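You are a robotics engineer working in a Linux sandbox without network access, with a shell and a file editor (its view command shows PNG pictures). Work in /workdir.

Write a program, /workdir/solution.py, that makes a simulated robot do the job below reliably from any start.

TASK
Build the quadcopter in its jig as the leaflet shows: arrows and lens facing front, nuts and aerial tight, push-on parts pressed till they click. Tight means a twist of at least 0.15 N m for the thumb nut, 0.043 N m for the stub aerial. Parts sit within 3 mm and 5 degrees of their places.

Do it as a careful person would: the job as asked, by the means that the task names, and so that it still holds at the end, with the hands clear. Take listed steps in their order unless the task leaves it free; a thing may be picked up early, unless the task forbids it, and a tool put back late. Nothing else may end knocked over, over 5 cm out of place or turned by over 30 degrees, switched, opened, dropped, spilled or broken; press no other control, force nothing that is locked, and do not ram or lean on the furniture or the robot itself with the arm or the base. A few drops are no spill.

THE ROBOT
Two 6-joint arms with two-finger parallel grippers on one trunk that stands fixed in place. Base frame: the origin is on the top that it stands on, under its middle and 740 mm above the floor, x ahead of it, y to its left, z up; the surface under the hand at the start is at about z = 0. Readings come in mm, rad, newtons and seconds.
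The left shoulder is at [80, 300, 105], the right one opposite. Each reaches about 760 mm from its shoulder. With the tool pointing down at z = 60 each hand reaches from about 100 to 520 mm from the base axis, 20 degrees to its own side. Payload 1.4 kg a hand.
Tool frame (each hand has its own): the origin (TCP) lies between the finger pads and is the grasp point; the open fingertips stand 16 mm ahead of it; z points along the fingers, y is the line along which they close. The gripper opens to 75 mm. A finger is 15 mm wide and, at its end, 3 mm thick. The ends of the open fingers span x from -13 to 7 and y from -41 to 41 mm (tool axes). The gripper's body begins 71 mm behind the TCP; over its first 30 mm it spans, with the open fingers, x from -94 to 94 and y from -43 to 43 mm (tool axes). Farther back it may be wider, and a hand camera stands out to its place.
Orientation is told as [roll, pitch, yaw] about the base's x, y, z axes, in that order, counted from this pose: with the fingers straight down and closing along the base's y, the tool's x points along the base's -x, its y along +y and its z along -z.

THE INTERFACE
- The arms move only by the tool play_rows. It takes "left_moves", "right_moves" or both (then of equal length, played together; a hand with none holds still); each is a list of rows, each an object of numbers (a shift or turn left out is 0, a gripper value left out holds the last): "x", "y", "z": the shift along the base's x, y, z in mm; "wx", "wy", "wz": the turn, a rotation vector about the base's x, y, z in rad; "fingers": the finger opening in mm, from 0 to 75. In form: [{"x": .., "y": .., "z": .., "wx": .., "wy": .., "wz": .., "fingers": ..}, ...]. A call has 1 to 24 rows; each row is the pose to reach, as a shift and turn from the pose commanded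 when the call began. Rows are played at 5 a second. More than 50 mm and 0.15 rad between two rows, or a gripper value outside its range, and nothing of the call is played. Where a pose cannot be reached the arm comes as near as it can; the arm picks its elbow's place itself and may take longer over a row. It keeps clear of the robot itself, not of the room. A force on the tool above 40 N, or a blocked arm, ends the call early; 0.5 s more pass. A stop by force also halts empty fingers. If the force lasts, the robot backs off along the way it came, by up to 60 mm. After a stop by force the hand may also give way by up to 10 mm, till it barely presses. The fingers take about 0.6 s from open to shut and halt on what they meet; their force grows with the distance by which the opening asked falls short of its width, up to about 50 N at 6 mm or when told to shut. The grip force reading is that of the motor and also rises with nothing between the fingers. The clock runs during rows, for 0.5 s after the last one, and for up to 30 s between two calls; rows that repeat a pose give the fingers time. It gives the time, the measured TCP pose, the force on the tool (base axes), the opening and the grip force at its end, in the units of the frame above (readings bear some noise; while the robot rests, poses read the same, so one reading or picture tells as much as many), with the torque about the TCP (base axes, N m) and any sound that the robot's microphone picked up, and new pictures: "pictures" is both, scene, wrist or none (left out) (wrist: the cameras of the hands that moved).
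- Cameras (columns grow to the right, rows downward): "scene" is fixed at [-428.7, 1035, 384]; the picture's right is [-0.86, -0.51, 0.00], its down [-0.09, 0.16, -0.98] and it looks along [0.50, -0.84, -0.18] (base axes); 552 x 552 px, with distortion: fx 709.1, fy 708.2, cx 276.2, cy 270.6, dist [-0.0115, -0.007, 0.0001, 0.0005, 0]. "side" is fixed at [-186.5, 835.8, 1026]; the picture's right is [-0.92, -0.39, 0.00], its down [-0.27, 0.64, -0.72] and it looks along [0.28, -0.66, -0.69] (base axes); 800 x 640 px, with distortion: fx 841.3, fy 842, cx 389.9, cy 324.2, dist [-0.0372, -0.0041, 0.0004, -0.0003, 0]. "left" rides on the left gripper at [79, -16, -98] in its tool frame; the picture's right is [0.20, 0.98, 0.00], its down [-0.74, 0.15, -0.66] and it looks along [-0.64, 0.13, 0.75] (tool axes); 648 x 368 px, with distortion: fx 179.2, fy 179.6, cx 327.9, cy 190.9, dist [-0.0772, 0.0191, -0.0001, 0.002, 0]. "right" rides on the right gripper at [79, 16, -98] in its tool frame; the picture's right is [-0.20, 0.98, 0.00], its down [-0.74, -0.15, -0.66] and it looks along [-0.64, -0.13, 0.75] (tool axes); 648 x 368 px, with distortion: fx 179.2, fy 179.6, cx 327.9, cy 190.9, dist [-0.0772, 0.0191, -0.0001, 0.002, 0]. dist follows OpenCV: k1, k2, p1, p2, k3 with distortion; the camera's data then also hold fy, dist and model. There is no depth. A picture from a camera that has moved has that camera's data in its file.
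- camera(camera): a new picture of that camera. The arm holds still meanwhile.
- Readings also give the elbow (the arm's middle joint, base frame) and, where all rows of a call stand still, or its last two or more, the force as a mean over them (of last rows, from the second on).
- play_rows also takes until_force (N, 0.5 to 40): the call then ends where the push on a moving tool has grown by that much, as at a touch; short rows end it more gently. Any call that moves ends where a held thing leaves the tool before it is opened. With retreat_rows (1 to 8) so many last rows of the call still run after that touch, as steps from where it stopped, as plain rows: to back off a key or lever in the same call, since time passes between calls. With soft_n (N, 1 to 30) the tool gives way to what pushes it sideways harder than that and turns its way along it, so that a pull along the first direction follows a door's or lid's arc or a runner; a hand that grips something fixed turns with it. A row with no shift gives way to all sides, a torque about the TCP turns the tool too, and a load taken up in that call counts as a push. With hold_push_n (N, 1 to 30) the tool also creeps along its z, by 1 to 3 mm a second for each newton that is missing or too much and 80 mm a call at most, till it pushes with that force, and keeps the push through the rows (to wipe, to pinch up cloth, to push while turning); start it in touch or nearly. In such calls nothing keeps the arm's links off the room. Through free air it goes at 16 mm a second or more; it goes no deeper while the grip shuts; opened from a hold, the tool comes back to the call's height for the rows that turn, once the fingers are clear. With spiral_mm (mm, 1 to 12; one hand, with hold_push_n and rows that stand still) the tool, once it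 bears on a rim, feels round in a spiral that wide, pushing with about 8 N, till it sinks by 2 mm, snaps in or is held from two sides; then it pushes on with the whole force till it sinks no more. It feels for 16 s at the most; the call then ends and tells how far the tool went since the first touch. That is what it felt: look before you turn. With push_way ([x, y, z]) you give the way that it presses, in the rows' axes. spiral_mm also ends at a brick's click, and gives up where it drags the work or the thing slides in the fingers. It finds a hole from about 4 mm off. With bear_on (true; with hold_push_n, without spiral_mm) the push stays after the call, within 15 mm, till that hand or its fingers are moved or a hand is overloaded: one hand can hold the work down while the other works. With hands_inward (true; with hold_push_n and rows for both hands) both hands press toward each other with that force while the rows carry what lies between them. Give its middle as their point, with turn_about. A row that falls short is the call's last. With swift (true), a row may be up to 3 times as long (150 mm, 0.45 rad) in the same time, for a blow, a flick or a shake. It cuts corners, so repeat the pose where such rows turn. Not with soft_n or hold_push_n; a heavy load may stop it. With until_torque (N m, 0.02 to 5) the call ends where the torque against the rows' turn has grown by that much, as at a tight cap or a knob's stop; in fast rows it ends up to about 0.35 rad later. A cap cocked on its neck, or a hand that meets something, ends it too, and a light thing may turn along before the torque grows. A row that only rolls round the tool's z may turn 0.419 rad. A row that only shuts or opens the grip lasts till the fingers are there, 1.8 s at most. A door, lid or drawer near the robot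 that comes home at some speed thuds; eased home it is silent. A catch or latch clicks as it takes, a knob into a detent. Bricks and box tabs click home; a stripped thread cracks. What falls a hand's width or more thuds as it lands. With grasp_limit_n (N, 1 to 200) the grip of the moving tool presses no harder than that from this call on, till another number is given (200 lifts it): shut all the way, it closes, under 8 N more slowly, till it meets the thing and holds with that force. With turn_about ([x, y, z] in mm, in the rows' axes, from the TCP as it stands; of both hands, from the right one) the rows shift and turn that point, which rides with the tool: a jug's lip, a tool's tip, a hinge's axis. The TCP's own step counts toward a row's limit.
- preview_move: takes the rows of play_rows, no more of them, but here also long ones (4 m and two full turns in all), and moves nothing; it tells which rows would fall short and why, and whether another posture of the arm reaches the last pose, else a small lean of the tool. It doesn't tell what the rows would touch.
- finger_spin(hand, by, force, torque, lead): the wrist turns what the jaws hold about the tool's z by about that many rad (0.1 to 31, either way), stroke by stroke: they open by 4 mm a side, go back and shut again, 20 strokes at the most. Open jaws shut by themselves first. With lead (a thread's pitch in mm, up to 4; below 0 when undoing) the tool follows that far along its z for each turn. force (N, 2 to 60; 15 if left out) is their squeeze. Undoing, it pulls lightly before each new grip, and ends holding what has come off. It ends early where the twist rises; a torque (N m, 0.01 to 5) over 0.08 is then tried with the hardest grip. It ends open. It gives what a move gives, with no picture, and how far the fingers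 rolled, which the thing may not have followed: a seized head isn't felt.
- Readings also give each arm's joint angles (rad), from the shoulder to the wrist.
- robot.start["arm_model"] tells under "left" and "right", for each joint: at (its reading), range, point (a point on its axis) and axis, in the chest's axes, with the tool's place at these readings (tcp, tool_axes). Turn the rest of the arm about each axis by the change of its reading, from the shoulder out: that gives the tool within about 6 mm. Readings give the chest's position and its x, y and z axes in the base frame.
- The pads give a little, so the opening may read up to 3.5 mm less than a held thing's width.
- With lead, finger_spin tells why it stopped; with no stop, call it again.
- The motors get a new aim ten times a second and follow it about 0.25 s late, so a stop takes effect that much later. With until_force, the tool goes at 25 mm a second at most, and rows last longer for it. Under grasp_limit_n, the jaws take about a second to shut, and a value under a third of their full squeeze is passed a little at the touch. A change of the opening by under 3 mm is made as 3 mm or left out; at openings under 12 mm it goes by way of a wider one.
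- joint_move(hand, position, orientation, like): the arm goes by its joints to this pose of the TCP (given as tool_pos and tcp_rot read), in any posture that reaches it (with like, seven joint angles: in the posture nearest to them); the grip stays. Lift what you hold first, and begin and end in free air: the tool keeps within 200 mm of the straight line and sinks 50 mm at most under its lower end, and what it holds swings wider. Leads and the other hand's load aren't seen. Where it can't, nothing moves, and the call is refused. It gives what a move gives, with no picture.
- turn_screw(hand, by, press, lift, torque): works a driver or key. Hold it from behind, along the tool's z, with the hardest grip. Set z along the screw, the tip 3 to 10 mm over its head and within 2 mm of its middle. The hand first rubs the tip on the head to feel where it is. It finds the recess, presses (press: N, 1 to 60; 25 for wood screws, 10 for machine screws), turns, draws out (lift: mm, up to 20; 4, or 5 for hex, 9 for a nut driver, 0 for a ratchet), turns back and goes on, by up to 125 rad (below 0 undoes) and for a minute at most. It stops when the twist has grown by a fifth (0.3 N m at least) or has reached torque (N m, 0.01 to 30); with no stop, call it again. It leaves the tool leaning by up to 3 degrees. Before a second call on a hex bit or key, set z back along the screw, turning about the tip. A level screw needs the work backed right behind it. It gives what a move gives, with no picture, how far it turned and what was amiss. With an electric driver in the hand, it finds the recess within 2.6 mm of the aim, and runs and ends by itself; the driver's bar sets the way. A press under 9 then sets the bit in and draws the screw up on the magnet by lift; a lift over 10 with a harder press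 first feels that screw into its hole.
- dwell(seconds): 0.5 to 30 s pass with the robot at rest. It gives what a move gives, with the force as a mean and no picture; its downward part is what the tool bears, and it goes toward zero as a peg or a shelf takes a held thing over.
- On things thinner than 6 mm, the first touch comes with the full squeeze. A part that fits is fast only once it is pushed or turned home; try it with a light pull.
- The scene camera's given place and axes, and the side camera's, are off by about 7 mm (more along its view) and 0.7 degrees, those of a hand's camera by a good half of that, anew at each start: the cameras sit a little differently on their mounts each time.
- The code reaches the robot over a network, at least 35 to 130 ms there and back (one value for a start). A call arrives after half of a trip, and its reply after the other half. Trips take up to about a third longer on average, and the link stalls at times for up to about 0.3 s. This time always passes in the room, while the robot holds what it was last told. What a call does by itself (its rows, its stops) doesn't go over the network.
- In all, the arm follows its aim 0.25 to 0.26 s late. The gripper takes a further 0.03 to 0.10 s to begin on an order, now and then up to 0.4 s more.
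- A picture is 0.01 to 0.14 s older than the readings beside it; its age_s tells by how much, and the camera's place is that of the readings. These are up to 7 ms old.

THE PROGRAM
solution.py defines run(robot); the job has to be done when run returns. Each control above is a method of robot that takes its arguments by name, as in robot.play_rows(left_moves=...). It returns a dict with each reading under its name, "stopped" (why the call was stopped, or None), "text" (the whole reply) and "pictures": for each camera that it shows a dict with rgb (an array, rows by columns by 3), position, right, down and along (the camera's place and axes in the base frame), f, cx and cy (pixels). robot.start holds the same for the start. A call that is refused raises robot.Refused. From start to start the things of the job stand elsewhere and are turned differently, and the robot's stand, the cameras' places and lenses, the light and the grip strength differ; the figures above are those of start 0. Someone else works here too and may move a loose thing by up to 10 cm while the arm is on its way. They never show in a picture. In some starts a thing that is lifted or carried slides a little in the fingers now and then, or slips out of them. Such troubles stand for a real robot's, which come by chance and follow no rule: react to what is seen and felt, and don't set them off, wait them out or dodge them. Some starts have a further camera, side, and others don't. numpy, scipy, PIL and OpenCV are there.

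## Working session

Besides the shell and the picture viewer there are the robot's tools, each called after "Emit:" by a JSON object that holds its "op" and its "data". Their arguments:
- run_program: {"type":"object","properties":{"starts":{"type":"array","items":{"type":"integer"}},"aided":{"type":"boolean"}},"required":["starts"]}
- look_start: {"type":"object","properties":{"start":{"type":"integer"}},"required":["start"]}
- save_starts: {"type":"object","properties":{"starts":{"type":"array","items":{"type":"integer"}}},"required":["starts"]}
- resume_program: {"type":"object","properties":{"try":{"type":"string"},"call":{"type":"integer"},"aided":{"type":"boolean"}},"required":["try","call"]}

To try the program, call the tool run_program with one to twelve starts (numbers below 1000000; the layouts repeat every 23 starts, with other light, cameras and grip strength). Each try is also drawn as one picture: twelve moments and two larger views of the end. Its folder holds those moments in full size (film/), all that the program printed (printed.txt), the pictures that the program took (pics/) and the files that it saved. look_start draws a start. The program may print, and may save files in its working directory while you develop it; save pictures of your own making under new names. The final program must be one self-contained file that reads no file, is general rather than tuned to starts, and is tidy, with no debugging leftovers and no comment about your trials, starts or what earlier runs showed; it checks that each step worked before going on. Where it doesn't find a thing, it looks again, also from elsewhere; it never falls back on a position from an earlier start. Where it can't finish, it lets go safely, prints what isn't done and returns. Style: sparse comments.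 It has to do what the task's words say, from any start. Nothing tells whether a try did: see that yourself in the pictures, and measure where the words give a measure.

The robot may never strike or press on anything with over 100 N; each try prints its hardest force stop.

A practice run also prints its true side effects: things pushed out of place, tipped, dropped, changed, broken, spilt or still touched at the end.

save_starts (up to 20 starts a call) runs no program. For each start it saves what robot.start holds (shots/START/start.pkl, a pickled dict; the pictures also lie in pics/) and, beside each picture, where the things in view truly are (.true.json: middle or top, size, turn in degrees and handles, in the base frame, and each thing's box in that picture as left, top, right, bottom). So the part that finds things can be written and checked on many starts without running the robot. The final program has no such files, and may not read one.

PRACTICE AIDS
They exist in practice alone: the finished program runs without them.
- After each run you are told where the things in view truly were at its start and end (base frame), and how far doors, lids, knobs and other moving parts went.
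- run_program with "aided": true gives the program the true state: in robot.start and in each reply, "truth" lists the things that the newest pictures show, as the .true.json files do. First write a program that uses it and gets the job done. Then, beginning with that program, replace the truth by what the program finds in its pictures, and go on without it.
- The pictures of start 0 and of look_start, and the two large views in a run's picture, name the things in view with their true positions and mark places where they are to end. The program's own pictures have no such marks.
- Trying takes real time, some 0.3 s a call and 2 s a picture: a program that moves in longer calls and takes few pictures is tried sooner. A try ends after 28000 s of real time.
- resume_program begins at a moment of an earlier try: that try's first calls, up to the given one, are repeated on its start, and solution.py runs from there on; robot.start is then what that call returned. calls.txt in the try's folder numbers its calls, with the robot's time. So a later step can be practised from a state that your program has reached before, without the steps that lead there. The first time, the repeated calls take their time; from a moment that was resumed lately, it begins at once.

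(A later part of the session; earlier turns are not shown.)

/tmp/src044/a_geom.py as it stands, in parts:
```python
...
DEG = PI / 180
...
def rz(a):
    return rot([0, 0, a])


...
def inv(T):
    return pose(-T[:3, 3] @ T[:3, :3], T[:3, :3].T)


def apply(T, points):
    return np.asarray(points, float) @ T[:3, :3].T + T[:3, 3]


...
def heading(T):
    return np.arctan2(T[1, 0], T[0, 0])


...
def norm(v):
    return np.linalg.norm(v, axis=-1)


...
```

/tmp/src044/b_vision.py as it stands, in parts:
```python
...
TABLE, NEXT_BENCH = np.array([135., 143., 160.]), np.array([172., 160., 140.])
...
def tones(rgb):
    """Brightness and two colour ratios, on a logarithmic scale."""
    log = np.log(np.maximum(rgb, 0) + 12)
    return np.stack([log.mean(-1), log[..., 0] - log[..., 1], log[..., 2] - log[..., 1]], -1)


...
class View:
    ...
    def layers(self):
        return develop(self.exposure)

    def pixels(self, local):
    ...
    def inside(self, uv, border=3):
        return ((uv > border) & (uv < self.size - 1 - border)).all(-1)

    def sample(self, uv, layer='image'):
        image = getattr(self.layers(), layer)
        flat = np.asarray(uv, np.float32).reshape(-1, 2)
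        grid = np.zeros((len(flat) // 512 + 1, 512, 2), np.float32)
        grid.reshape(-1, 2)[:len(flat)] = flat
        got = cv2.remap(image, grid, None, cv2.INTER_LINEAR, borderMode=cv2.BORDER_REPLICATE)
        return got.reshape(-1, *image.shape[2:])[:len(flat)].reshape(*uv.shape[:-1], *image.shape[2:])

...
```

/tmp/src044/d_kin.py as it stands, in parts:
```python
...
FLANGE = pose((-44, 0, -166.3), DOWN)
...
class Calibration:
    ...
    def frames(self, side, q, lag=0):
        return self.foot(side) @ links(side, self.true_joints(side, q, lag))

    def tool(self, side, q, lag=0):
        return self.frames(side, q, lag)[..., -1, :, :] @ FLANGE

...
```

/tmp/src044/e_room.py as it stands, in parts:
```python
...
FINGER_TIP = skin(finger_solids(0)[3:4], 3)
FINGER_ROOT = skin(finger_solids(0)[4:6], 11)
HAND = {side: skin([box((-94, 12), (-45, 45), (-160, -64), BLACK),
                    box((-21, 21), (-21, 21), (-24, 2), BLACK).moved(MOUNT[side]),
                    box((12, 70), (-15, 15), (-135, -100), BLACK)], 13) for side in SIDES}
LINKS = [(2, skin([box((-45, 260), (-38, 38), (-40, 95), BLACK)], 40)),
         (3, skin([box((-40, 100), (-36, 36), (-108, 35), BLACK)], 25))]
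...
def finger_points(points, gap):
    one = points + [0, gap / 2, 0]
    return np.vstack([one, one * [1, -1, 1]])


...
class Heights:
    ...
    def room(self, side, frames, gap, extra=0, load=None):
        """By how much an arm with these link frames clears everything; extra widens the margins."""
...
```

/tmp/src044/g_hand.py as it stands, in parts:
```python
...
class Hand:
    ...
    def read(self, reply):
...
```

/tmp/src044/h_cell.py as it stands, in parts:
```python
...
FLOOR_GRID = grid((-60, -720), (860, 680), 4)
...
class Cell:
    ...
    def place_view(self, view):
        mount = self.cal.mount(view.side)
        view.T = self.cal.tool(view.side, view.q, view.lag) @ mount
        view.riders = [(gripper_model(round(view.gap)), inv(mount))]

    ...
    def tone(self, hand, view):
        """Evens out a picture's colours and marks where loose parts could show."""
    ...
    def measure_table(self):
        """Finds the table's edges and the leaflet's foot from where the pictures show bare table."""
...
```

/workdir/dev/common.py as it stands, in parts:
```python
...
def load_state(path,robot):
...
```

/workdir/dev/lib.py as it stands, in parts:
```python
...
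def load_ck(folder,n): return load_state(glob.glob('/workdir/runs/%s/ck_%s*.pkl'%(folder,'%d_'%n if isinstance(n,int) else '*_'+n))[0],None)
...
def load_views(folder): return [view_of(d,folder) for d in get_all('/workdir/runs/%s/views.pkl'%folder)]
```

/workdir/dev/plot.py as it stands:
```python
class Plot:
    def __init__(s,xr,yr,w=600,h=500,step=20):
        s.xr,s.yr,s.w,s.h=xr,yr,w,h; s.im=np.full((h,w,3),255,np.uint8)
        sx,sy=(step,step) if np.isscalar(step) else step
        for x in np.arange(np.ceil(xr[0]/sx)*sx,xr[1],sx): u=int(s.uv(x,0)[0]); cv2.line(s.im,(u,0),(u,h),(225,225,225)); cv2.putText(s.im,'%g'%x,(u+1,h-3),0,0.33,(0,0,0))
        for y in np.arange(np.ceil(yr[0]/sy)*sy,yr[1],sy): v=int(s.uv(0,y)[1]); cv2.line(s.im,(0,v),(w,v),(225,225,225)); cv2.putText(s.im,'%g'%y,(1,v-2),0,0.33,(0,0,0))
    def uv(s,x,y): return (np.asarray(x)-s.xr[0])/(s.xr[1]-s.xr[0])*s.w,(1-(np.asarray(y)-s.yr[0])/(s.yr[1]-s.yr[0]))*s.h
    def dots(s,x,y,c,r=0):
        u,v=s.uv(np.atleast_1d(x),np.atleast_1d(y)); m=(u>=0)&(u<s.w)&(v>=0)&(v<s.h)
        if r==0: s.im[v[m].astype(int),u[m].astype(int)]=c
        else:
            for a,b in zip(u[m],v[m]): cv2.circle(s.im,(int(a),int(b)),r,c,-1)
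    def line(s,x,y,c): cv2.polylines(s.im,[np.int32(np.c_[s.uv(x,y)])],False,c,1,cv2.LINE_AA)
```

```bash
cd /workdir && ls runs/044_start88/pics/*.png | sed -n 28,40p; cat > /tmp/v88.py <<'E'
exec(open('dev/lib.py').read())
c=load_ck('044_start88','s0'); print(c.jig.T[:3,3],c.table,c.table_turn/DEG,c.leaflet)
V=load_views('044_start88')
for v in V[-6:]: print(v.call,v.side,v.T[:3,3],v.T[:3,2])
ims=[cv2.imread('runs/044_start88/pics/000_%s.png'%n)[...,::-1].copy() for n in ('scene','side')]
for im,n in zip(ims,('scene','side')):
    d=json.load(open('runs/044_start88/pics/000_%s.json'%n)); R=np.array([d['right'],d['down'],d['along']])
    for q,col in (([0.48,0.69,1.06,1.07,1.88,-1.72],(255,0,0)),([0.48,0.94,0.68,1.16,1.84,-1.74],(255,255,0))):
        h=c.hands[1]; fr=h.frames(np.array(q)); tool=fr[-1]@FLANGE
        pts=np.vstack([apply(tool,HAND['right']),apply(tool,finger_points(FINGER_TIP,75)),apply(tool,finger_points(FINGER_ROOT,75))]+[apply(fr[j],p) for j,p in LINKS])
        if n=='side': print(tool[:3,3],tool[:3,2],pts[:,0].max(),pts[:,2].min(),c.room(h,np.array(q)), apply(tool,HAND['right']).min(0),apply(tool,HAND['right']).max(0))
        l=(pts-d['position'])@R.T; uv=l[:,:2]/l[:,2:]*d['f']+[d['cx'],d['cy']]
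        for u in uv[::3]: cv2.circle(im,tuple(u.astype(int)),1,col,-1)
ims=[cv2.resize(im,(800,640)) for im in ims]+[cv2.resize(np.uint8(v.exposure.raw),(800,454)) for v in V[-3:-1]]
out=np.vstack([np.hstack(ims[:2]),np.hstack(ims[2:])]); cv2.imwrite('pics/a.png',out[...,::-1])
E
python /tmp/v88.py
```

```text
runs/044_start88/pics/082_right.png
runs/044_start88/pics/085_right.png
runs/044_start88/pics/088_right.png
runs/044_start88/pics/090_right.png
runs/044_start88/pics/097_right.png
runs/044_start88/pics/1008_right.png
runs/044_start88/pics/1013_right.png
runs/044_start88/pics/1019_right.png
runs/044_start88/pics/101_left.png
runs/044_start88/pics/1024_right.png
runs/044_start88/pics/1029_right.png
runs/044_start88/pics/1033_left.png
runs/044_start88/pics/1036_left.png
[341.84  23.93   0.  ] [[ -20 -482]
 [ 786  474]] 0.0 (np.int64(698), np.int64(-278), np.int64(34))
57 left [594.23 101.77 239.68] [ 0.17  0.35 -0.92]
60 right [ 120.65 -265.39  222.71] [ 0.44 -0.63 -0.64]
63 right [ 472.94 -355.58  250.01] [ 0.04  0.38 -0.93]
65 right [ 515.59 -368.2   244.28] [ 0.16  0.42 -0.89]
67 right [ 518.86 -210.85  230.48] [ 0.19  0.52 -0.83]
73 right [ 592.48 -120.    238.37] [ 0.17 -0.36 -0.92]
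[ 561.48 -131.57  128.25] [ 0.48 -0.13 -0.87] 602.217367514124 99.12759197084743 97.4106616731431 [ 408.89 -228.34  134.5 ] [570.38  -8.88 286.6 ]
[ 603.56 -102.22  113.13] [ 0.49 -0.08 -0.87] 643.7010156983039 82.80478755992156 82.80478755992156 [ 447.34 -204.71  120.11] [610.54  12.52 272.25]
```

View /workdir/pics/a.png

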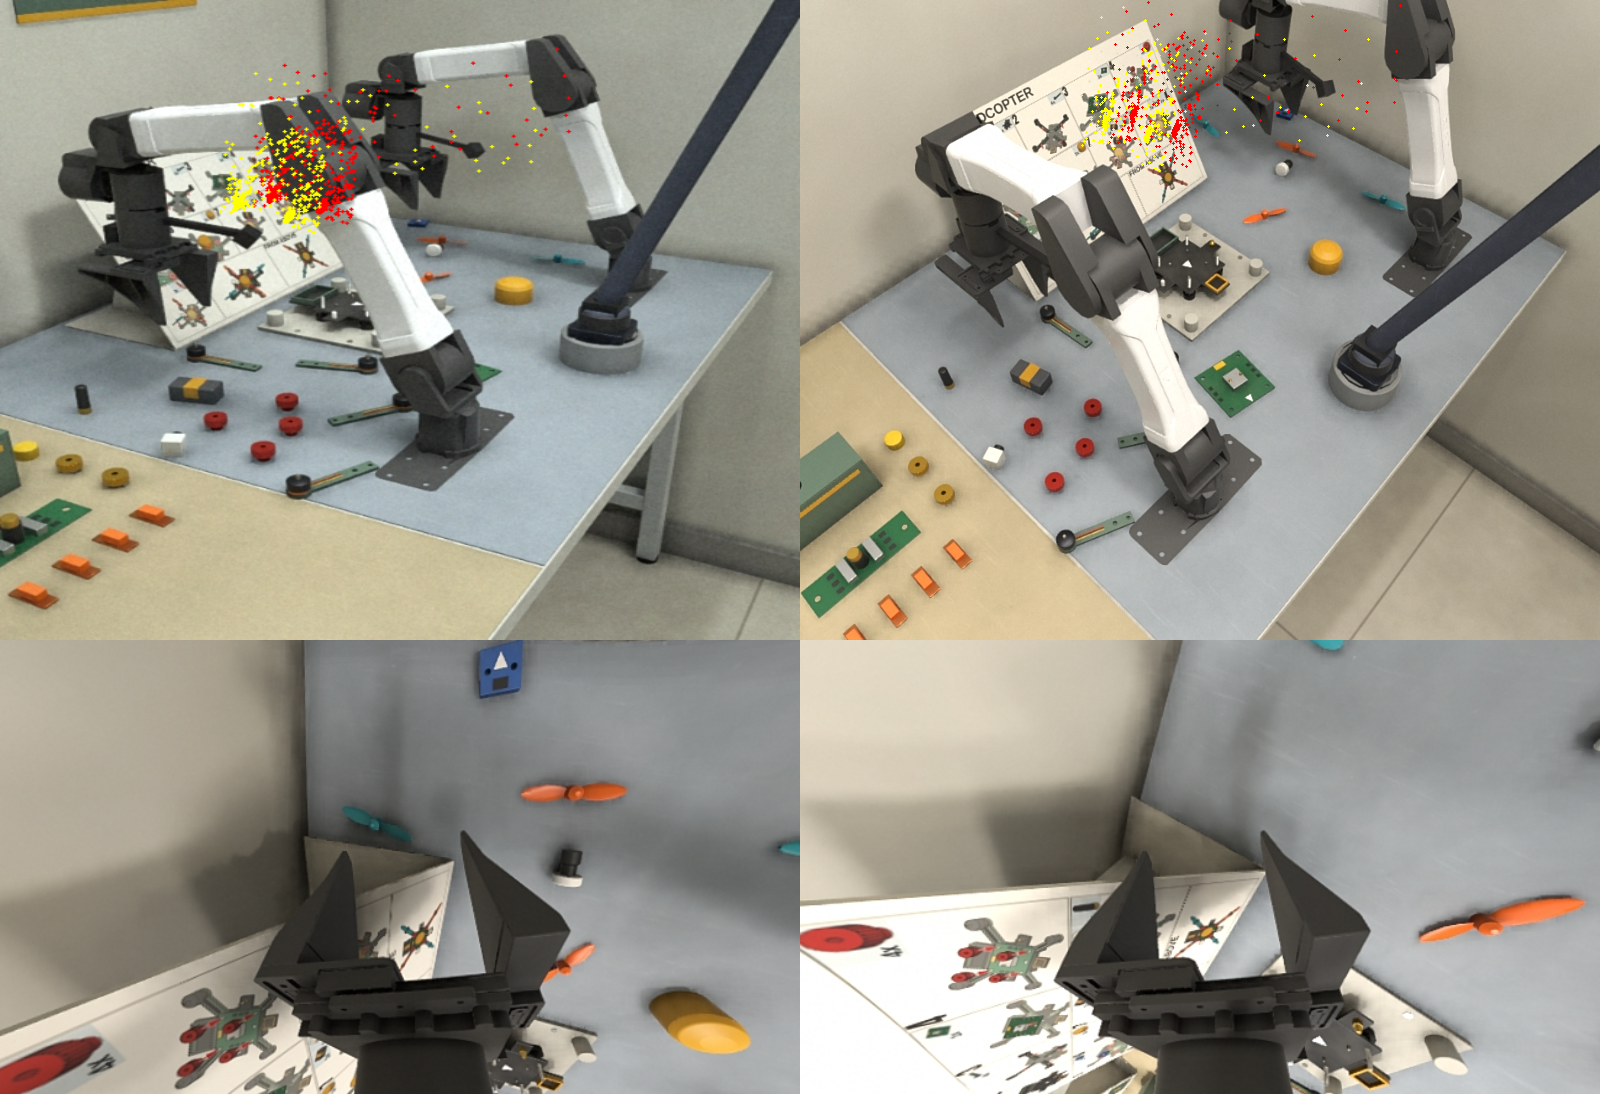

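```bash
cd /workdir && cat > /tmp/lf.py <<'E'
exec(open('dev/lib.py').read())
rows=[]
for f in sorted(glob.glob('runs/03[3-9]_start*/ck_*_s0.pkl')+glob.glob('runs/04*_start*/ck_*_s0.pkl')):
    c=load_state(f,None); s=int(f.split('start')[1].split('/')[0])
    u,v=c.jig.T[:2,3]@rz(c.table_turn)[:2,:2]; foot,lo,hi=c.leaflet
    rows.append((s%23,f.split('/')[1],'jig %4d %4d h%5.1f turn %4.1f | foot %4d (+%d) mid-v %4d width %d | back %d (+%d) right %d left %d w %d'%(u,v,heading(c.jig.T)/DEG,c.table_turn/DEG,foot,foot-u,(lo+hi)/2-v,hi-lo,c.table[1,0],c.table[1,0]-foot,c.table[0,1],c.table[1,1],c.table[1,1]-c.table[0,1])))
for r in sorted(rows): print(*r)
E
python /tmp/lf.py; cat src/b_vision.py | sed -n 1,140p
```

```text
0 036_start69 jig  377  -79 h  0.3 turn  0.0 | foot  522 (+144) mid-v    1 width 424 | back 730 (+208) right -586 left 370 w 956
0 040_start69 jig  377  -79 h  0.3 turn  0.0 | foot  526 (+148) mid-v    1 width 424 | back 730 (+204) right -586 left 370 w 956
1 034_start24 jig  366   72 h -0.5 turn -0.5 | foot  502 (+135) mid-v  -28 width 428 | back 718 (+216) right -434 left 522 w 956
1 036_start70 jig  367   69 h -0.4 turn  0.0 | foot  502 (+134) mid-v  -27 width 424 | back 722 (+220) right -434 left 522 w 956
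1 040_start70 jig  367   69 h -0.4 turn  0.0 | foot  502 (+134) mid-v  -27 width 424 | back 722 (+220) right -438 left 522 w 960
2 035_start48 jig  387   71 h  0.4 turn  0.0 | foot  522 (+134) mid-v    0 width 420 | back 742 (+220) right -434 left 522 w 956
2 036_start71 jig  387   72 h  0.5 turn  0.0 | foot  522 (+134) mid-v    1 width 424 | back 742 (+220) right -434 left 522 w 956
3 035_start49 jig  324   21 h -0.1 turn  0.0 | foot  470 (+145) mid-v   -1 width 428 | back 674 (+204) right -486 left 470 w 956
3 036_start72 jig  324   22 h -0.1 turn  0.0 | foot  470 (+145) mid-v   -2 width 428 | back 674 (+204) right -486 left 470 w 956
3 040_start72 jig  324   21 h -0.2 turn  0.0 | foot  470 (+145) mid-v    0 width 424 | back 674 (+204) right -482 left 470 w 952
4 035_start50 jig  385   17 h -0.4 turn -0.5 | foot  526 (+140) mid-v    2 width 420 | back 738 (+212) right -490 left 466 w 956
4 036_start73 jig  385   13 h -0.6 turn  0.0 | foot  526 (+140) mid-v    2 width 428 | back 738 (+212) right -490 left 466 w 956
5 034_start28 jig  370  -78 h  0.3 turn  0.0 | foot  518 (+147) mid-v   -1 width 428 | back 726 (+208) right -586 left 370 w 956
5 035_start51 jig  370  -79 h  0.2 turn  0.0 | foot  518 (+147) mid-v    1 width 424 | back 722 (+204) right -586 left 370 w 956
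5 036_start74 jig  370  -78 h  0.3 turn  0.0 | foot  518 (+147) mid-v    0 width 424 | back 722 (+204) right -586 left 370 w 956
6 035_start52 jig  395   20 h  0.1 turn  0.0 | foot  530 (+134) mid-v  -30 width 424 | back 746 (+216) right -486 left 470 w 956
6 036_start75 jig  395   20 h  0.1 turn  0.0 | foot  530 (+134) mid-v  -30 width 424 | back 746 (+216) right -486 left 470 w 956
7 034_start30 jig  382   22 h  0.4 turn  0.0 | foot  530 (+147) mid-v   -2 width 428 | back 738 (+208) right -486 left 470 w 956
7 036_start76 jig  382   22 h  0.4 turn  0.0 | foot  526 (+143) mid-v   -2 width 428 | back 734 (+208) right -486 left 474 w 960
8 036_start77 jig  374  -30 h -0.0 turn  0.0 | foot  518 (+143) mid-v    0 width 424 | back 818 (+300) right -538 left 422 w 960
8 040_start77 jig  374  -30 h  0.0 turn  0.0 | foot  518 (+143) mid-v    0 width 424 | back 762 (+244) right -538 left 422 w 960
8 040_start8 jig  373  -29 h  0.1 turn  0.0 | foot  518 (+144) mid-v    0 width 424 | back 726 (+208) right -538 left 422 w 960
9 035_start55 jig  379   71 h -0.3 turn  0.0 | foot  514 (+134) mid-v   18 width 424 | back 730 (+216) right -434 left 522 w 956
9 036_start78 jig  379   71 h -0.3 turn  0.0 | foot  514 (+134) mid-v   16 width 420 | back 762 (+248) right -434 left 522 w 956
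9 044_start101 jig  380   71 h -0.1 turn  0.0 | foot  518 (+137) mid-v   16 width 428 | back 730 (+212) right -434 left 522 w 956
10 034_start33 jig  384  -74 h  0.5 turn  0.0 | foot  530 (+145) mid-v  -43 width 336 | back 810 (+280) right -586 left 374 w 960
10 035_start56 jig  384  -75 h  0.4 turn  0.0 | foot  530 (+145) mid-v    1 width 424 | back 738 (+208) right -582 left 374 w 956
10 036_start79 jig  384  -75 h  0.5 turn  0.0 | foot  530 (+145) mid-v    1 width 424 | back 734 (+204) right -582 left 374 w 956
11 034_start34 jig  390  -82 h -0.1 turn  0.0 | foot  522 (+131) mid-v    8 width 424 | back 742 (+220) right -590 left 366 w 956
11 036_start80 jig  391  -81 h -0.0 turn  0.0 | foot  522 (+130) mid-v    7 width 424 | back 742 (+220) right -590 left 366 w 956
11 040_start80 jig  390  -80 h  0.1 turn  0.0 | foot  522 (+131) mid-v    6 width 424 | back 742 (+220) right -590 left 370 w 960
12 040_start12 jig  371   21 h  0.3 turn  0.0 | foot  518 (+146) mid-v    0 width 424 | back 722 (+204) right -486 left 474 w 960
12 044_start81 jig  372   21 h  0.2 turn  0.0 | foot  518 (+145) mid-v   -1 width 428 | back 722 (+204) right -486 left 474 w 960
13 034_start36 jig  376  -75 h  0.2 turn  0.0 | foot  514 (+137) mid-v  109 width 240 | back 750 (+236) right -582 left 374 w 956
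13 044_start82 jig  376  -76 h  0.1 turn  0.0 | foot  514 (+137) mid-v   18 width 424 | back 730 (+216) right -586 left 374 w 960
14 035_start60 jig  385   23 h  0.2 turn  0.0 | foot  514 (+128) mid-v  -49 width 424 | back 734 (+220) right -482 left 470 w 952
14 044_start83 jig  385   23 h  0.3 turn  0.0 | foot  518 (+132) mid-v  -47 width 428 | back 738 (+220) right -482 left 474 w 956
15 035_start61 jig  372   22 h  0.3 turn  0.0 | foot  510 (+137) mid-v   -4 width 424 | back 722 (+212) right -482 left 470 w 952
15 044_start84 jig  373   22 h  0.3 turn  0.0 | foot  510 (+136) mid-v   -4 width 424 | back 726 (+216) right -486 left 474 w 960
16 035_start62 jig  375   75 h  0.4 turn  0.0 | foot  522 (+146) mid-v    2 width 424 | back 730 (+208) right -430 left 530 w 960
16 044_start85 jig  375   76 h  0.5 turn  0.0 | foot  522 (+146) mid-v    1 width 424 | back 730 (+208) right -430 left 526 w 956
17 040_start17 jig  379  -85 h -0.3 turn  0.0 | foot  514 (+134) mid-v  -30 width 428 | back 734 (+220) right -594 left 366 w 960
17 044_start86 jig  379  -85 h -0.3 turn  0.0 | foot  514 (+134) mid-v  -30 width 428 | back 734 (+220) right -594 left 366 w 960
18 040_start18 jig  378  -76 h  0.2 turn  0.0 | foot  502 (+123) mid-v  -13 width 424 | back 730 (+228) right -586 left 374 w 960
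18 044_start87 jig  378  -77 h  0.2 turn  0.0 | foot  506 (+127) mid-v  -12 width 424 | back 730 (+224) right -586 left 374 w 960
19 035_start65 jig  341   23 h  0.3 turn  0.0 | foot  490 (+148) mid-v   -1 width 424 | back 694 (+204) right -482 left 474 w 956
19 044_start88 jig  341   23 h  0.4 turn  0.0 | foot  698 (+356) mid-v -145 width 312 | back 786 (+88) right -482 left 474 w 956
20 040_start20 jig  381  -77 h  0.5 turn  0.0 | foot  526 (+144) mid-v    0 width 424 | back 734 (+208) right -586 left 374 w 960
20 044_start89 jig  381  -77 h  0.5 turn  0.0 | foot  526 (+144) mid-v    0 width 424 | back 738 (+212) right -586 left 370 w 956
21 040_start21 jig  392   21 h  0.0 turn  0.0 | foot  518 (+125) mid-v   48 width 424 | back 746 (+228) right -486 left 474 w 960
21 044_start90 jig  392   21 h -0.0 turn  0.0 | foot  518 (+125) mid-v   48 width 424 | back 746 (+228) right -486 left 474 w 960
22 035_start68 jig  365  -80 h -0.2 turn  0.0 | foot  514 (+148) mid-v   -1 width 424 | back 718 (+204) right -586 left 370 w 956
22 040_start22 jig  365  -79 h -0.1 turn  0.0 | foot  514 (+148) mid-v   -2 width 424 | back 718 (+204) right -586 left 370 w 956
22 044_start91 jig  365  -80 h -0.2 turn  0.0 | foot  510 (+144) mid-v   -1 width 424 | back 718 (+208) right -586 left 370 w 956

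# ---------------------------------------------------------------- shape models

class Solid:
    """A convex piece of a model. Its colour is that of an upward face when the table looks like TABLE."""

    def __init__(self, points, colour, trust=1.0):
        self.points = np.array(points, float)
        self.colour, self.trust = np.array(colour, float), trust

    def moved(self, T):
        return Solid(apply(T, self.points), self.colour, self.trust)


def box(x, y, z, colour, trust=1.0):
    return Solid(list(itertools.product(x, y, z)), colour, trust)


def slab(outline, z, colour, trust=1.0):
    return Solid([(x, y, h) for x, y in outline for h in z], colour, trust)


def lathe(profile, colour, at=(0, 0), trust=1.0, sides=None):
    """A convex body of revolution; profile lists (radius, height)."""
    widest = max(r for r, _ in profile)
    n = sides or (12 if widest < 4.2 else 20 if widest < 9.2 else 32)
    a = np.arange(n) * 2 * PI / n
    grow = 1 if sides else 1 + (PI / n) ** 2 / 3
    return Solid([(at[0] + r * grow * c, at[1] + r * grow * s, z) for r, z in profile
                  for c, s in zip(np.cos(a), np.sin(a))], colour, trust)


def rod(r, z, colour, at=(0, 0), trust=1.0):
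    return lathe([(r, z[0]), (r, z[1])], colour, at, trust)


def spot(r, z, colour, at=(0, 0), trust=1.0):
    return rod(r, (z - 0.06, z + 0.06), colour, at, trust)


def skin(solids, spacing):
    """Points over the surfaces of convex solids."""
    points = []
    for s in solids:
        for tri in s.points[ConvexHull(s.points).simplices]:
            n = int(norm(tri - tri[[1, 2, 0]]).max() / spacing * 2) + 1
            points += [np.array([(i, j, n - i - j) for i in range(n + 1) for j in range(n + 1 - i)]) / n @ tri]
    points = np.vstack(points)
    corners = np.vstack([s.points for s in solids if len(s.points) < 12] + [points[:1]])
    return np.vstack([corners, points[np.unique((points / spacing).round(), axis=0, return_index=True)[1]]])


class Model:
    """Solids, with sample points along their edges."""

    def __init__(self, solids, spacing=2.0):
        self.solids = solids
        self.corners = np.vstack([s.points for s in solids])
        self.planes, samples, base = [], [], 0
        for k, s in enumerate(solids):
            hull = ConvexHull(s.points)
            eq = hull.equations
            self.planes.append(eq[np.unique(eq.round(5), axis=0, return_index=True)[1]])
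            for f, (tri, around) in enumerate(zip(hull.simplices, hull.neighbors)):
                for c, g in enumerate(around):
                    i, j = tri[c - 1], tri[c - 2]
                    length = norm(s.points[i] - s.points[j])
                    if g < f or eq[f, :3] @ eq[g, :3] > 0.9999 or length < 0.5 or not s.trust:
                        continue
                    n = max(1, round(length / spacing))
                    samples += [(k, base + i, base + j, (m + 0.5) / n, length / n, *eq[f, :3], *eq[g, :3])
                                for m in range(n)]
            base += len(s.points)
        samples = np.array(samples).reshape(-1, 11)
        self.owner, self.first, self.second = samples[:, :3].astype(int).T
        self.share, self.length = samples[:, 3], samples[:, 4]
        self.face_a, self.face_b = samples[:, 5:8], samples[:, 8:]
        along = self.corners[self.second] - self.corners[self.first]
        self.points = self.corners[self.first] + along * self.share[:, None]
        self.along = unit(along)
        self.sharp = (self.face_a * self.face_b).sum(1) < 0.6
        self.centres = np.array([(s.points.min(0) + s.points.max(0)) / 2 for s in solids])
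        self.radii = np.array([norm(s.points - c).max() for s, c in zip(solids, self.centres)])
        self.colours = np.array([s.colour for s in solids])
        self.trust = np.array([s.trust for s in solids])

    def cast(self, eye, rays, depth):
        """For rays that meet the model nearer than depth (which is updated): the solid and its normal."""
        solid, normal = np.full(len(rays), -1), np.zeros((len(rays), 3))
        to = self.centres - eye
        near = (to ** 2).sum(1)[:, None] - np.maximum(to @ rays.T, 0) ** 2 < self.radii[:, None] ** 2
        for k in np.flatnonzero(near.any(1)):
            idx, eq = np.flatnonzero(near[k]), self.planes[k]
            slope = rays[idx] @ eq[:, :3].T + 1e-12
            t = -(eq[:, :3] @ eye + eq[:, 3]) / slope
            entry = np.where(slope < 0, t, -np.inf)
            face, t_in = entry.argmax(1), entry.max(1)
            hit = (t_in > 0) & (t_in < np.where(slope > 0, t, np.inf).min(1)) & (t_in < depth[idx])
            idx = idx[hit]
            depth[idx], solid[idx], normal[idx] = t_in[hit], k, eq[face[hit], :3]
        return solid, normal


class Body:
    """A model at a pose. spread is None for a known pose, else the prior's 6 x 6 covariance."""

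    def __init__(self, model, T, spread=None, tracked=True):
        self.model, self.T, self.spread, self.tracked = model, T, spread, tracked
        self.support = 0.0


def spread_of(shift, turn, R=np.eye(3)):
    """Covariance from standard deviations (mm, degrees) along the axes R."""
    S = np.zeros((6, 6))
    S[:3, :3] = R @ np.diag(np.ones(3) * np.square(shift)) @ R.T
    S[3:, 3:] = R @ np.diag(np.ones(3) * np.square(np.multiply(turn, DEG))) @ R.T
    return S


# ---------------------------------------------------------------- pictures

TABLE, NEXT_BENCH = np.array([135., 143., 160.]), np.array([172., 160., 140.])
UNSHADE = np.eye(3) - 0.65 * np.outer(unit(TABLE), unit(TABLE))
Layers = collections.namedtuple('Layers', 'image tones bare')


def tones(rgb):
    """Brightness and two colour ratios, on a logarithmic scale."""
    log = np.log(np.maximum(rgb, 0) + 12)
    return np.stack([log.mean(-1), log[..., 0] - log[..., 1], log[..., 2] - log[..., 1]], -1)


class Exposure:
    """A picture, with the gains by colour and by place that give the table its usual colour."""

    def __init__(self, raw, gain=1.0, light=np.ones((2, 2))):
        self.raw, self.gain, self.light = raw, np.float32(gain), np.float32(light)


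@functools.lru_cache(4)
```

```bash
cd /workdir && sed -n 140,200p src/b_vision.py; grep -n -A28 'def even_out' src/*.py; cat > /tmp/v88b.py <<'E'
exec(open('dev/lib.py').read())
ims=[]
for run in ('044_start88','035_start65'):
  c=load_ck(run,'s0'); V=load_views(run); print([ (v.call,v.side[0]) for v in V],[np.round(h.table_colours) for h in c.hands][1][:12])
  for n in (16,len(V)):
    c.views=V[:n]
    spots = np.concatenate([FLOOR_GRID, 0 * FLOOR_GRID[..., :1]], -1); votes=0; seen=0
    for view in c.views:
        c.place_view(view); local = apply(inv(view.T), spots); uv = view.pixels(local); tone = view.sample(uv, 'tones') - tones(TABLE)
        ok=view.inside(uv, 2)& (local[..., 2] > 0.35 * norm(local)) & (norm(local) < 750); seen+=ok
        votes += ((norm(tone[..., 1:]) < 0.055) & (abs(tone[..., 0]) < 0.55) & ok)
    c.measure_table(); print(run,n,c.table,c.leaflet)
    ims.append(np.uint8(np.dstack([np.clip(votes*40,0,255),(votes>=2)*255,votes/np.maximum(seen,1)*255])))
cv2.imwrite('pics/a.png',cv2.resize(np.hstack(ims),None,fx=2,fy=2,interpolation=0)[...,::-1])
E
python /tmp/v88b.py
```

```text
@functools.lru_cache(4)
def develop(exposure):
    image = exposure.raw * exposure.gain / cv2.resize(exposure.light, exposure.raw.shape[1::-1])[..., None]
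    tone = tones(cv2.GaussianBlur(image, (0, 0), 0.7))
    d = tone - np.float32(tones(TABLE))
    unlike = (d[..., 0] / np.where(d[..., 0] > 0, 0.14, 0.2)) ** 2 + (norm(d[..., 1:]) / 0.04) ** 2
    return Layers(image, tone, np.float32(np.exp(-0.5 * unlike)))


class View:
    """A picture with its camera's pose T.

    riders are the models that move with the camera. brink is the table's left edge: its normal and distance.
    """

    brink = (0, 1, np.inf)

    def __init__(self, picture, T):
        self.T, self.spread, self.riders = T, None, []
        self.focal = np.array([picture['f'], picture.get('fy', picture['f'])])
        self.centre = np.array([picture['cx'], picture['cy']])
        self.dist = np.array(picture.get('dist', np.zeros(5)), float)
        self.exposure = Exposure(np.array(picture['rgb'], np.uint8))
        self.size = np.array(self.exposure.raw.shape[1::-1])

    def layers(self):
        return develop(self.exposure)

    def pixels(self, local):
        z = np.maximum(local[..., 2], 1e-3)
        x, y = np.clip(local[..., 0] / z, -4, 4), np.clip(local[..., 1] / z, -4, 4)
        k1, k2, p1, p2, k3 = self.dist
        r2 = x * x + y * y
        g = 1 + r2 * (k1 + r2 * (k2 + r2 * k3))
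        return np.stack([x * g + 2 * p1 * x * y + p2 * (r2 + 2 * x * x),
                         y * g + 2 * p2 * x * y + p1 * (r2 + 2 * y * y)], -1) * self.focal + self.centre

    def project(self, points):
        return self.pixels((points - self.T[:3, 3]) @ self.T[:3, :3])

    def rays(self, uv):
        K = np.array([[self.focal[0], 0, self.centre[0]], [0, self.focal[1], self.centre[1]], [0, 0, 1]])
        flat = cv2.undistortPointsIter(np.array(uv, float).reshape(-1, 1, 2), K, self.dist, None, None,
                                       (cv2.TERM_CRITERIA_COUNT, 20, 0)).reshape(-1, 2)
        return unit(np.c_[flat, np.ones(len(flat))]) @ self.T[:3, :3].T

    def on_plane(self, uv, z):
        rays = self.rays(uv)
        return self.T[:3, 3] + rays * ((z - self.T[2, 3]) / np.minimum(rays[:, 2], -0.02))[:, None]

    def inside(self, uv, border=3):
        return ((uv > border) & (uv < self.size - 1 - border)).all(-1)

    def sample(self, uv, layer='image'):
        image = getattr(self.layers(), layer)
        flat = np.asarray(uv, np.float32).reshape(-1, 2)
        grid = np.zeros((len(flat) // 512 + 1, 512, 2), np.float32)
        grid.reshape(-1, 2)[:len(flat)] = flat
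        got = cv2.remap(image, grid, None, cv2.INTER_LINEAR, borderMode=cv2.BORDER_REPLICATE)
        return got.reshape(-1, *image.shape[2:])[:len(flat)].reshape(*uv.shape[:-1], *image.shape[2:])

src/f_find.py:22:def even_out(view, on_table, table_colour):
src/f_find.py-23-    """Scales the picture so that the table has its usual colour everywhere; on_table marks every fourth pixel."""
src/f_find.py-24-    d = tones(reduced(view, on_table.shape)) - tones(table_colour)
src/f_find.py-25-    plain = on_table & (norm(d[..., 1:]) < 0.06) & (abs(d[..., 0]) < 0.6)
src/f_find.py-26-    usual = np.median(d[plain, 0]) if plain.sum() > 100 else 0
src/f_find.py-27-    shade = cv2.medianBlur(np.uint8(128 + 200 * np.where(plain, d[..., 0], usual)), 25)
src/f_find.py-28-    view.exposure = Exposure(view.exposure.raw, TABLE / table_colour, np.exp(cv2.blur(np.float32(shade), (9, 9)) / 200 - 0.64))
src/f_find.py-29-
src/f_find.py-30-
src/f_find.py-31-def blots(view, colour, mask=True):
src/f_find.py-32-    """Patches of a colour within the mask: middle and area in pixels."""
src/f_find.py-33-    colour, layers = np.array(colour, float), view.layers()
src/f_find.py-34-    shades = colour, 0.68 * colour, 0.6 * colour + 0.3 * colour.mean()
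src/f_find.py-35-    like = np.max([likeness(layers.tones, np.float32(tones(shade))) for shade in shades], 0)
src/f_find.py-36-    found = np.uint8((like * (1 - layers.bare) > 0.45) & mask)
src/f_find.py-37-    found = cv2.morphologyEx(found, cv2.MORPH_CLOSE, np.ones((3, 3)))
src/f_find.py-38-    if (colour == WHITE).all():  # parts them from the table's thin pale edge
src/f_find.py-39-        found = cv2.morphologyEx(found, cv2.MORPH_OPEN, np.ones((4, 4)))
src/f_find.py-40-    _, _, stats, middles = cv2.connectedComponentsWithStats(found)
src/f_find.py-41-    return [(m, a) for m, a in zip(middles[1:], stats[1:, cv2.CC_STAT_AREA]) if a >= 12]
src/f_find.py-42-
src/f_find.py-43-
src/f_find.py-44-class Look:
src/f_find.py-45-    """What a body would look like in a view, on a thinned-out set of pixels."""
src/f_find.py-46-
src/f_find.py-47-    def __init__(self, view, body, pixels=500, others=()):
src/f_find.py-48-        uv = view.project(apply(body.T, body.model.corners))
src/f_find.py-49-        lo, hi = np.clip(uv.min(0) - 3, -60, view.size), np.clip(uv.max(0) + 4, 1, view.size + 60)
src/f_find.py-50-        step = max(1.0, np.sqrt(np.prod(np.maximum(hi - lo, 1)) / pixels))
[(4, 'l'), (7, 'l'), (9, 'l'), (12, 'l'), (14, 'l'), (16, 'l'), (18, 'l'), (21, 'l'), (23, 'r'), (26, 'r'), (28, 'r'), (32, 'r'), (34, 'r'), (36, 'r'), (38, 'r'), (40, 'r'), (42, 'l'), (45, 'l'), (49, 'l'), (51, 'l'), (53, 'l'), (55, 'l'), (57, 'l'), (60, 'r'), (63, 'r'), (65, 'r'), (67, 'r'), (73, 'r')] [[183. 186. 187.]
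 [165. 168. 168.]
 [185. 188. 187.]
 [212. 216. 217.]
 [177. 180. 180.]
 [170. 172. 172.]
 [162. 165. 166.]
 [178. 181. 181.]
 [160. 162. 163.]
 [137. 140. 140.]
 [131. 134. 135.]
 [155. 158. 158.]]
044_start88 16 [[ -20 -478]
 [ 730  474]] (np.int64(690), np.int64(-278), np.int64(34))
044_start88 28 [[ -20 -482]
 [ 786  474]] (np.int64(694), np.int64(-278), np.int64(-2))Traceback (most recent call last):
  File "/tmp/v88b.py", line 4, in <module>
    c=load_ck(run,'s0'); V=load_views(run); print([ (v.call,v.side[0]) for v in V],[np.round(h.table_colours) for h in c.hands][1][:12])
                           ~~~~~~~~~~^^^^^
  File "<string>", line 35, in load_views
  File "<string>", line 29, in view_of
  File "<string>", line 24, in find_pic
KeyError: 'hash'
```

```bash
cd /workdir && cat > /tmp/v88b.py <<'E'
exec(open('dev/lib.py').read())
run='044_start88'
c=load_ck(run,'s0'); V=load_views(run); print([np.median(h.table_colours,0) for h in c.hands],np.round(c.hands[1].table_colours[:30]).tolist())
ims=[]
for k in (0,8,10,12,17,23,24,25):
    v=V[k]; c.place_view(v); im=np.uint8(v.exposure.raw).copy()
    tone=v.layers().tones-tones(TABLE); b=(norm(tone[...,1:])<0.055)&(abs(tone[...,0])<0.55)
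    print(k,v.side,v.exposure.gain)
    ims.append(np.hstack([cv2.resize(im,(400,227)),cv2.resize(np.uint8(b*255)[...,None].repeat(3,2),(400,227))]))
cv2.imwrite('pics/a.png',np.vstack([np.hstack(ims[k:k+2]) for k in range(0,8,2)])[...,::-1])
for f in sorted(glob.glob('runs/044_start*/ck_*_s0.pkl')+glob.glob('runs/036_start*/ck_*_s0.pkl')):
    c=load_state(f,None); print(f.split('/')[1],[tones(np.median(h.table_colours,0))[1:].round(3).tolist() for h in c.hands])
E
python /tmp/v88b.py
```

```text
[array([155.83, 157.56, 156.56], dtype=float32), array([174.41, 177.44, 177.41], dtype=float32)] [[183.0, 186.0, 187.0], [165.0, 168.0, 168.0], [185.0, 188.0, 187.0], [212.0, 216.0, 217.0], [177.0, 180.0, 180.0], [170.0, 172.0, 172.0], [162.0, 165.0, 166.0], [178.0, 181.0, 181.0], [160.0, 162.0, 163.0], [137.0, 140.0, 140.0], [131.0, 134.0, 135.0], [155.0, 158.0, 158.0], [191.0, 194.0, 194.0], [186.0, 189.0, 190.0], [174.0, 177.0, 177.0], [189.0, 192.0, 192.0], [213.0, 217.0, 219.0], [175.0, 178.0, 178.0], [174.0, 178.0, 178.0], [161.0, 164.0, 164.0], [176.0, 179.0, 179.0], [160.0, 162.0, 163.0], [137.0, 140.0, 140.0], [131.0, 134.0, 134.0], [155.0, 158.0, 158.0], [191.0, 194.0, 194.0]]
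0 left [0.86 0.9  1.01]
8 right [0.78 0.81 0.91]
10 right [0.77 0.8  0.9 ]
12 right [0.77 0.8  0.89]
17 left [0.86 0.9  1.02]
23 right [0.77 0.8  0.9 ]
24 right [0.77 0.8  0.9 ]
25 right [0.77 0.81 0.9 ]
036_start69 [[-0.05000000074505806, 0.02199999988079071], [-0.03999999910593033, 0.017000000923871994]]
036_start70 [[-0.08399999886751175, 0.04100000113248825], [-0.06700000166893005, 0.03999999910593033]]
036_start71 [[-0.11500000208616257, 0.07199999690055847], [-0.07999999821186066, 0.04500000178813934]]
036_start72 [[-0.05000000074505806, 0.013000000268220901], [0.004000000189989805, -0.019999999552965164]]
036_start73 [[-0.024000000208616257, -0.035999998450279236], [-0.019999999552965164, -0.019999999552965164]]
036_start74 [[-0.05400000140070915, 0.03999999910593033], [0.007000000216066837, 0.004000000189989805]]
036_start75 [[-0.06599999964237213, 0.06199999898672104], [-0.07400000095367432, 0.05400000140070915]]
036_start76 [[-0.019999999552965164, -0.026000000536441803], [-0.026000000536441803, -0.013000000268220901]]
036_start77 [[-0.01600000075995922, -0.003000000026077032], [-0.028999999165534973, -0.02199999988079071]]
036_start78 [[-0.02199999988079071, -0.04100000113248825], [-0.012000000104308128, -0.029999999329447746]]
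036_start79 [[-0.06800000369548798, 0.08100000023841858], [-0.05900000035762787, 0.0820000022649765]]
036_start80 [[-0.01600000075995922, -0.020999999716877937], [-0.00800000037997961, -0.019999999552965164]]
044_start101 [[-0.04899999871850014, 0.06199999898672104], [-0.04100000113248825, 0.07100000232458115]]
044_start81 [[-0.0560000017285347, 0.03099999949336052], [-0.061000000685453415, 0.03799999877810478]]
044_start82 [[-0.0689999982714653, 0.03799999877810478], [-0.05700000002980232, 0.026000000536441803]]
044_start83 [[-0.0, -0.008999999612569809], [-0.03400000184774399, -0.004000000189989805]]
044_start84 [[-0.07100000232458115, 0.0820000022649765], [-0.07000000029802322, 0.08399999886751175]]
044_start85 [[-0.08299999684095383, 0.05700000002980232], [-0.007000000216066837, 0.009999999776482582]]
044_start86 [[-0.05400000140070915, 0.017000000923871994], [-0.04500000178813934, 0.027000000700354576]]
044_start87 [[-0.06400000303983688, 0.0560000017285347], [-0.03200000151991844, 0.03200000151991844]]
044_start88 [[-0.009999999776482582, -0.006000000052154064], [-0.01600000075995922, -0.0]]
044_start89 [[-0.04500000178813934, 0.035999998450279236], [-0.04399999976158142, 0.014000000432133675]]
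044_start90 [[-0.08399999886751175, 0.0860000029206276], [-0.06599999964237213, 0.04399999976158142]]
044_start91 [[-0.013000000268220901, 0.003000000026077032], [-0.032999999821186066, 0.007000000216066837]]
```

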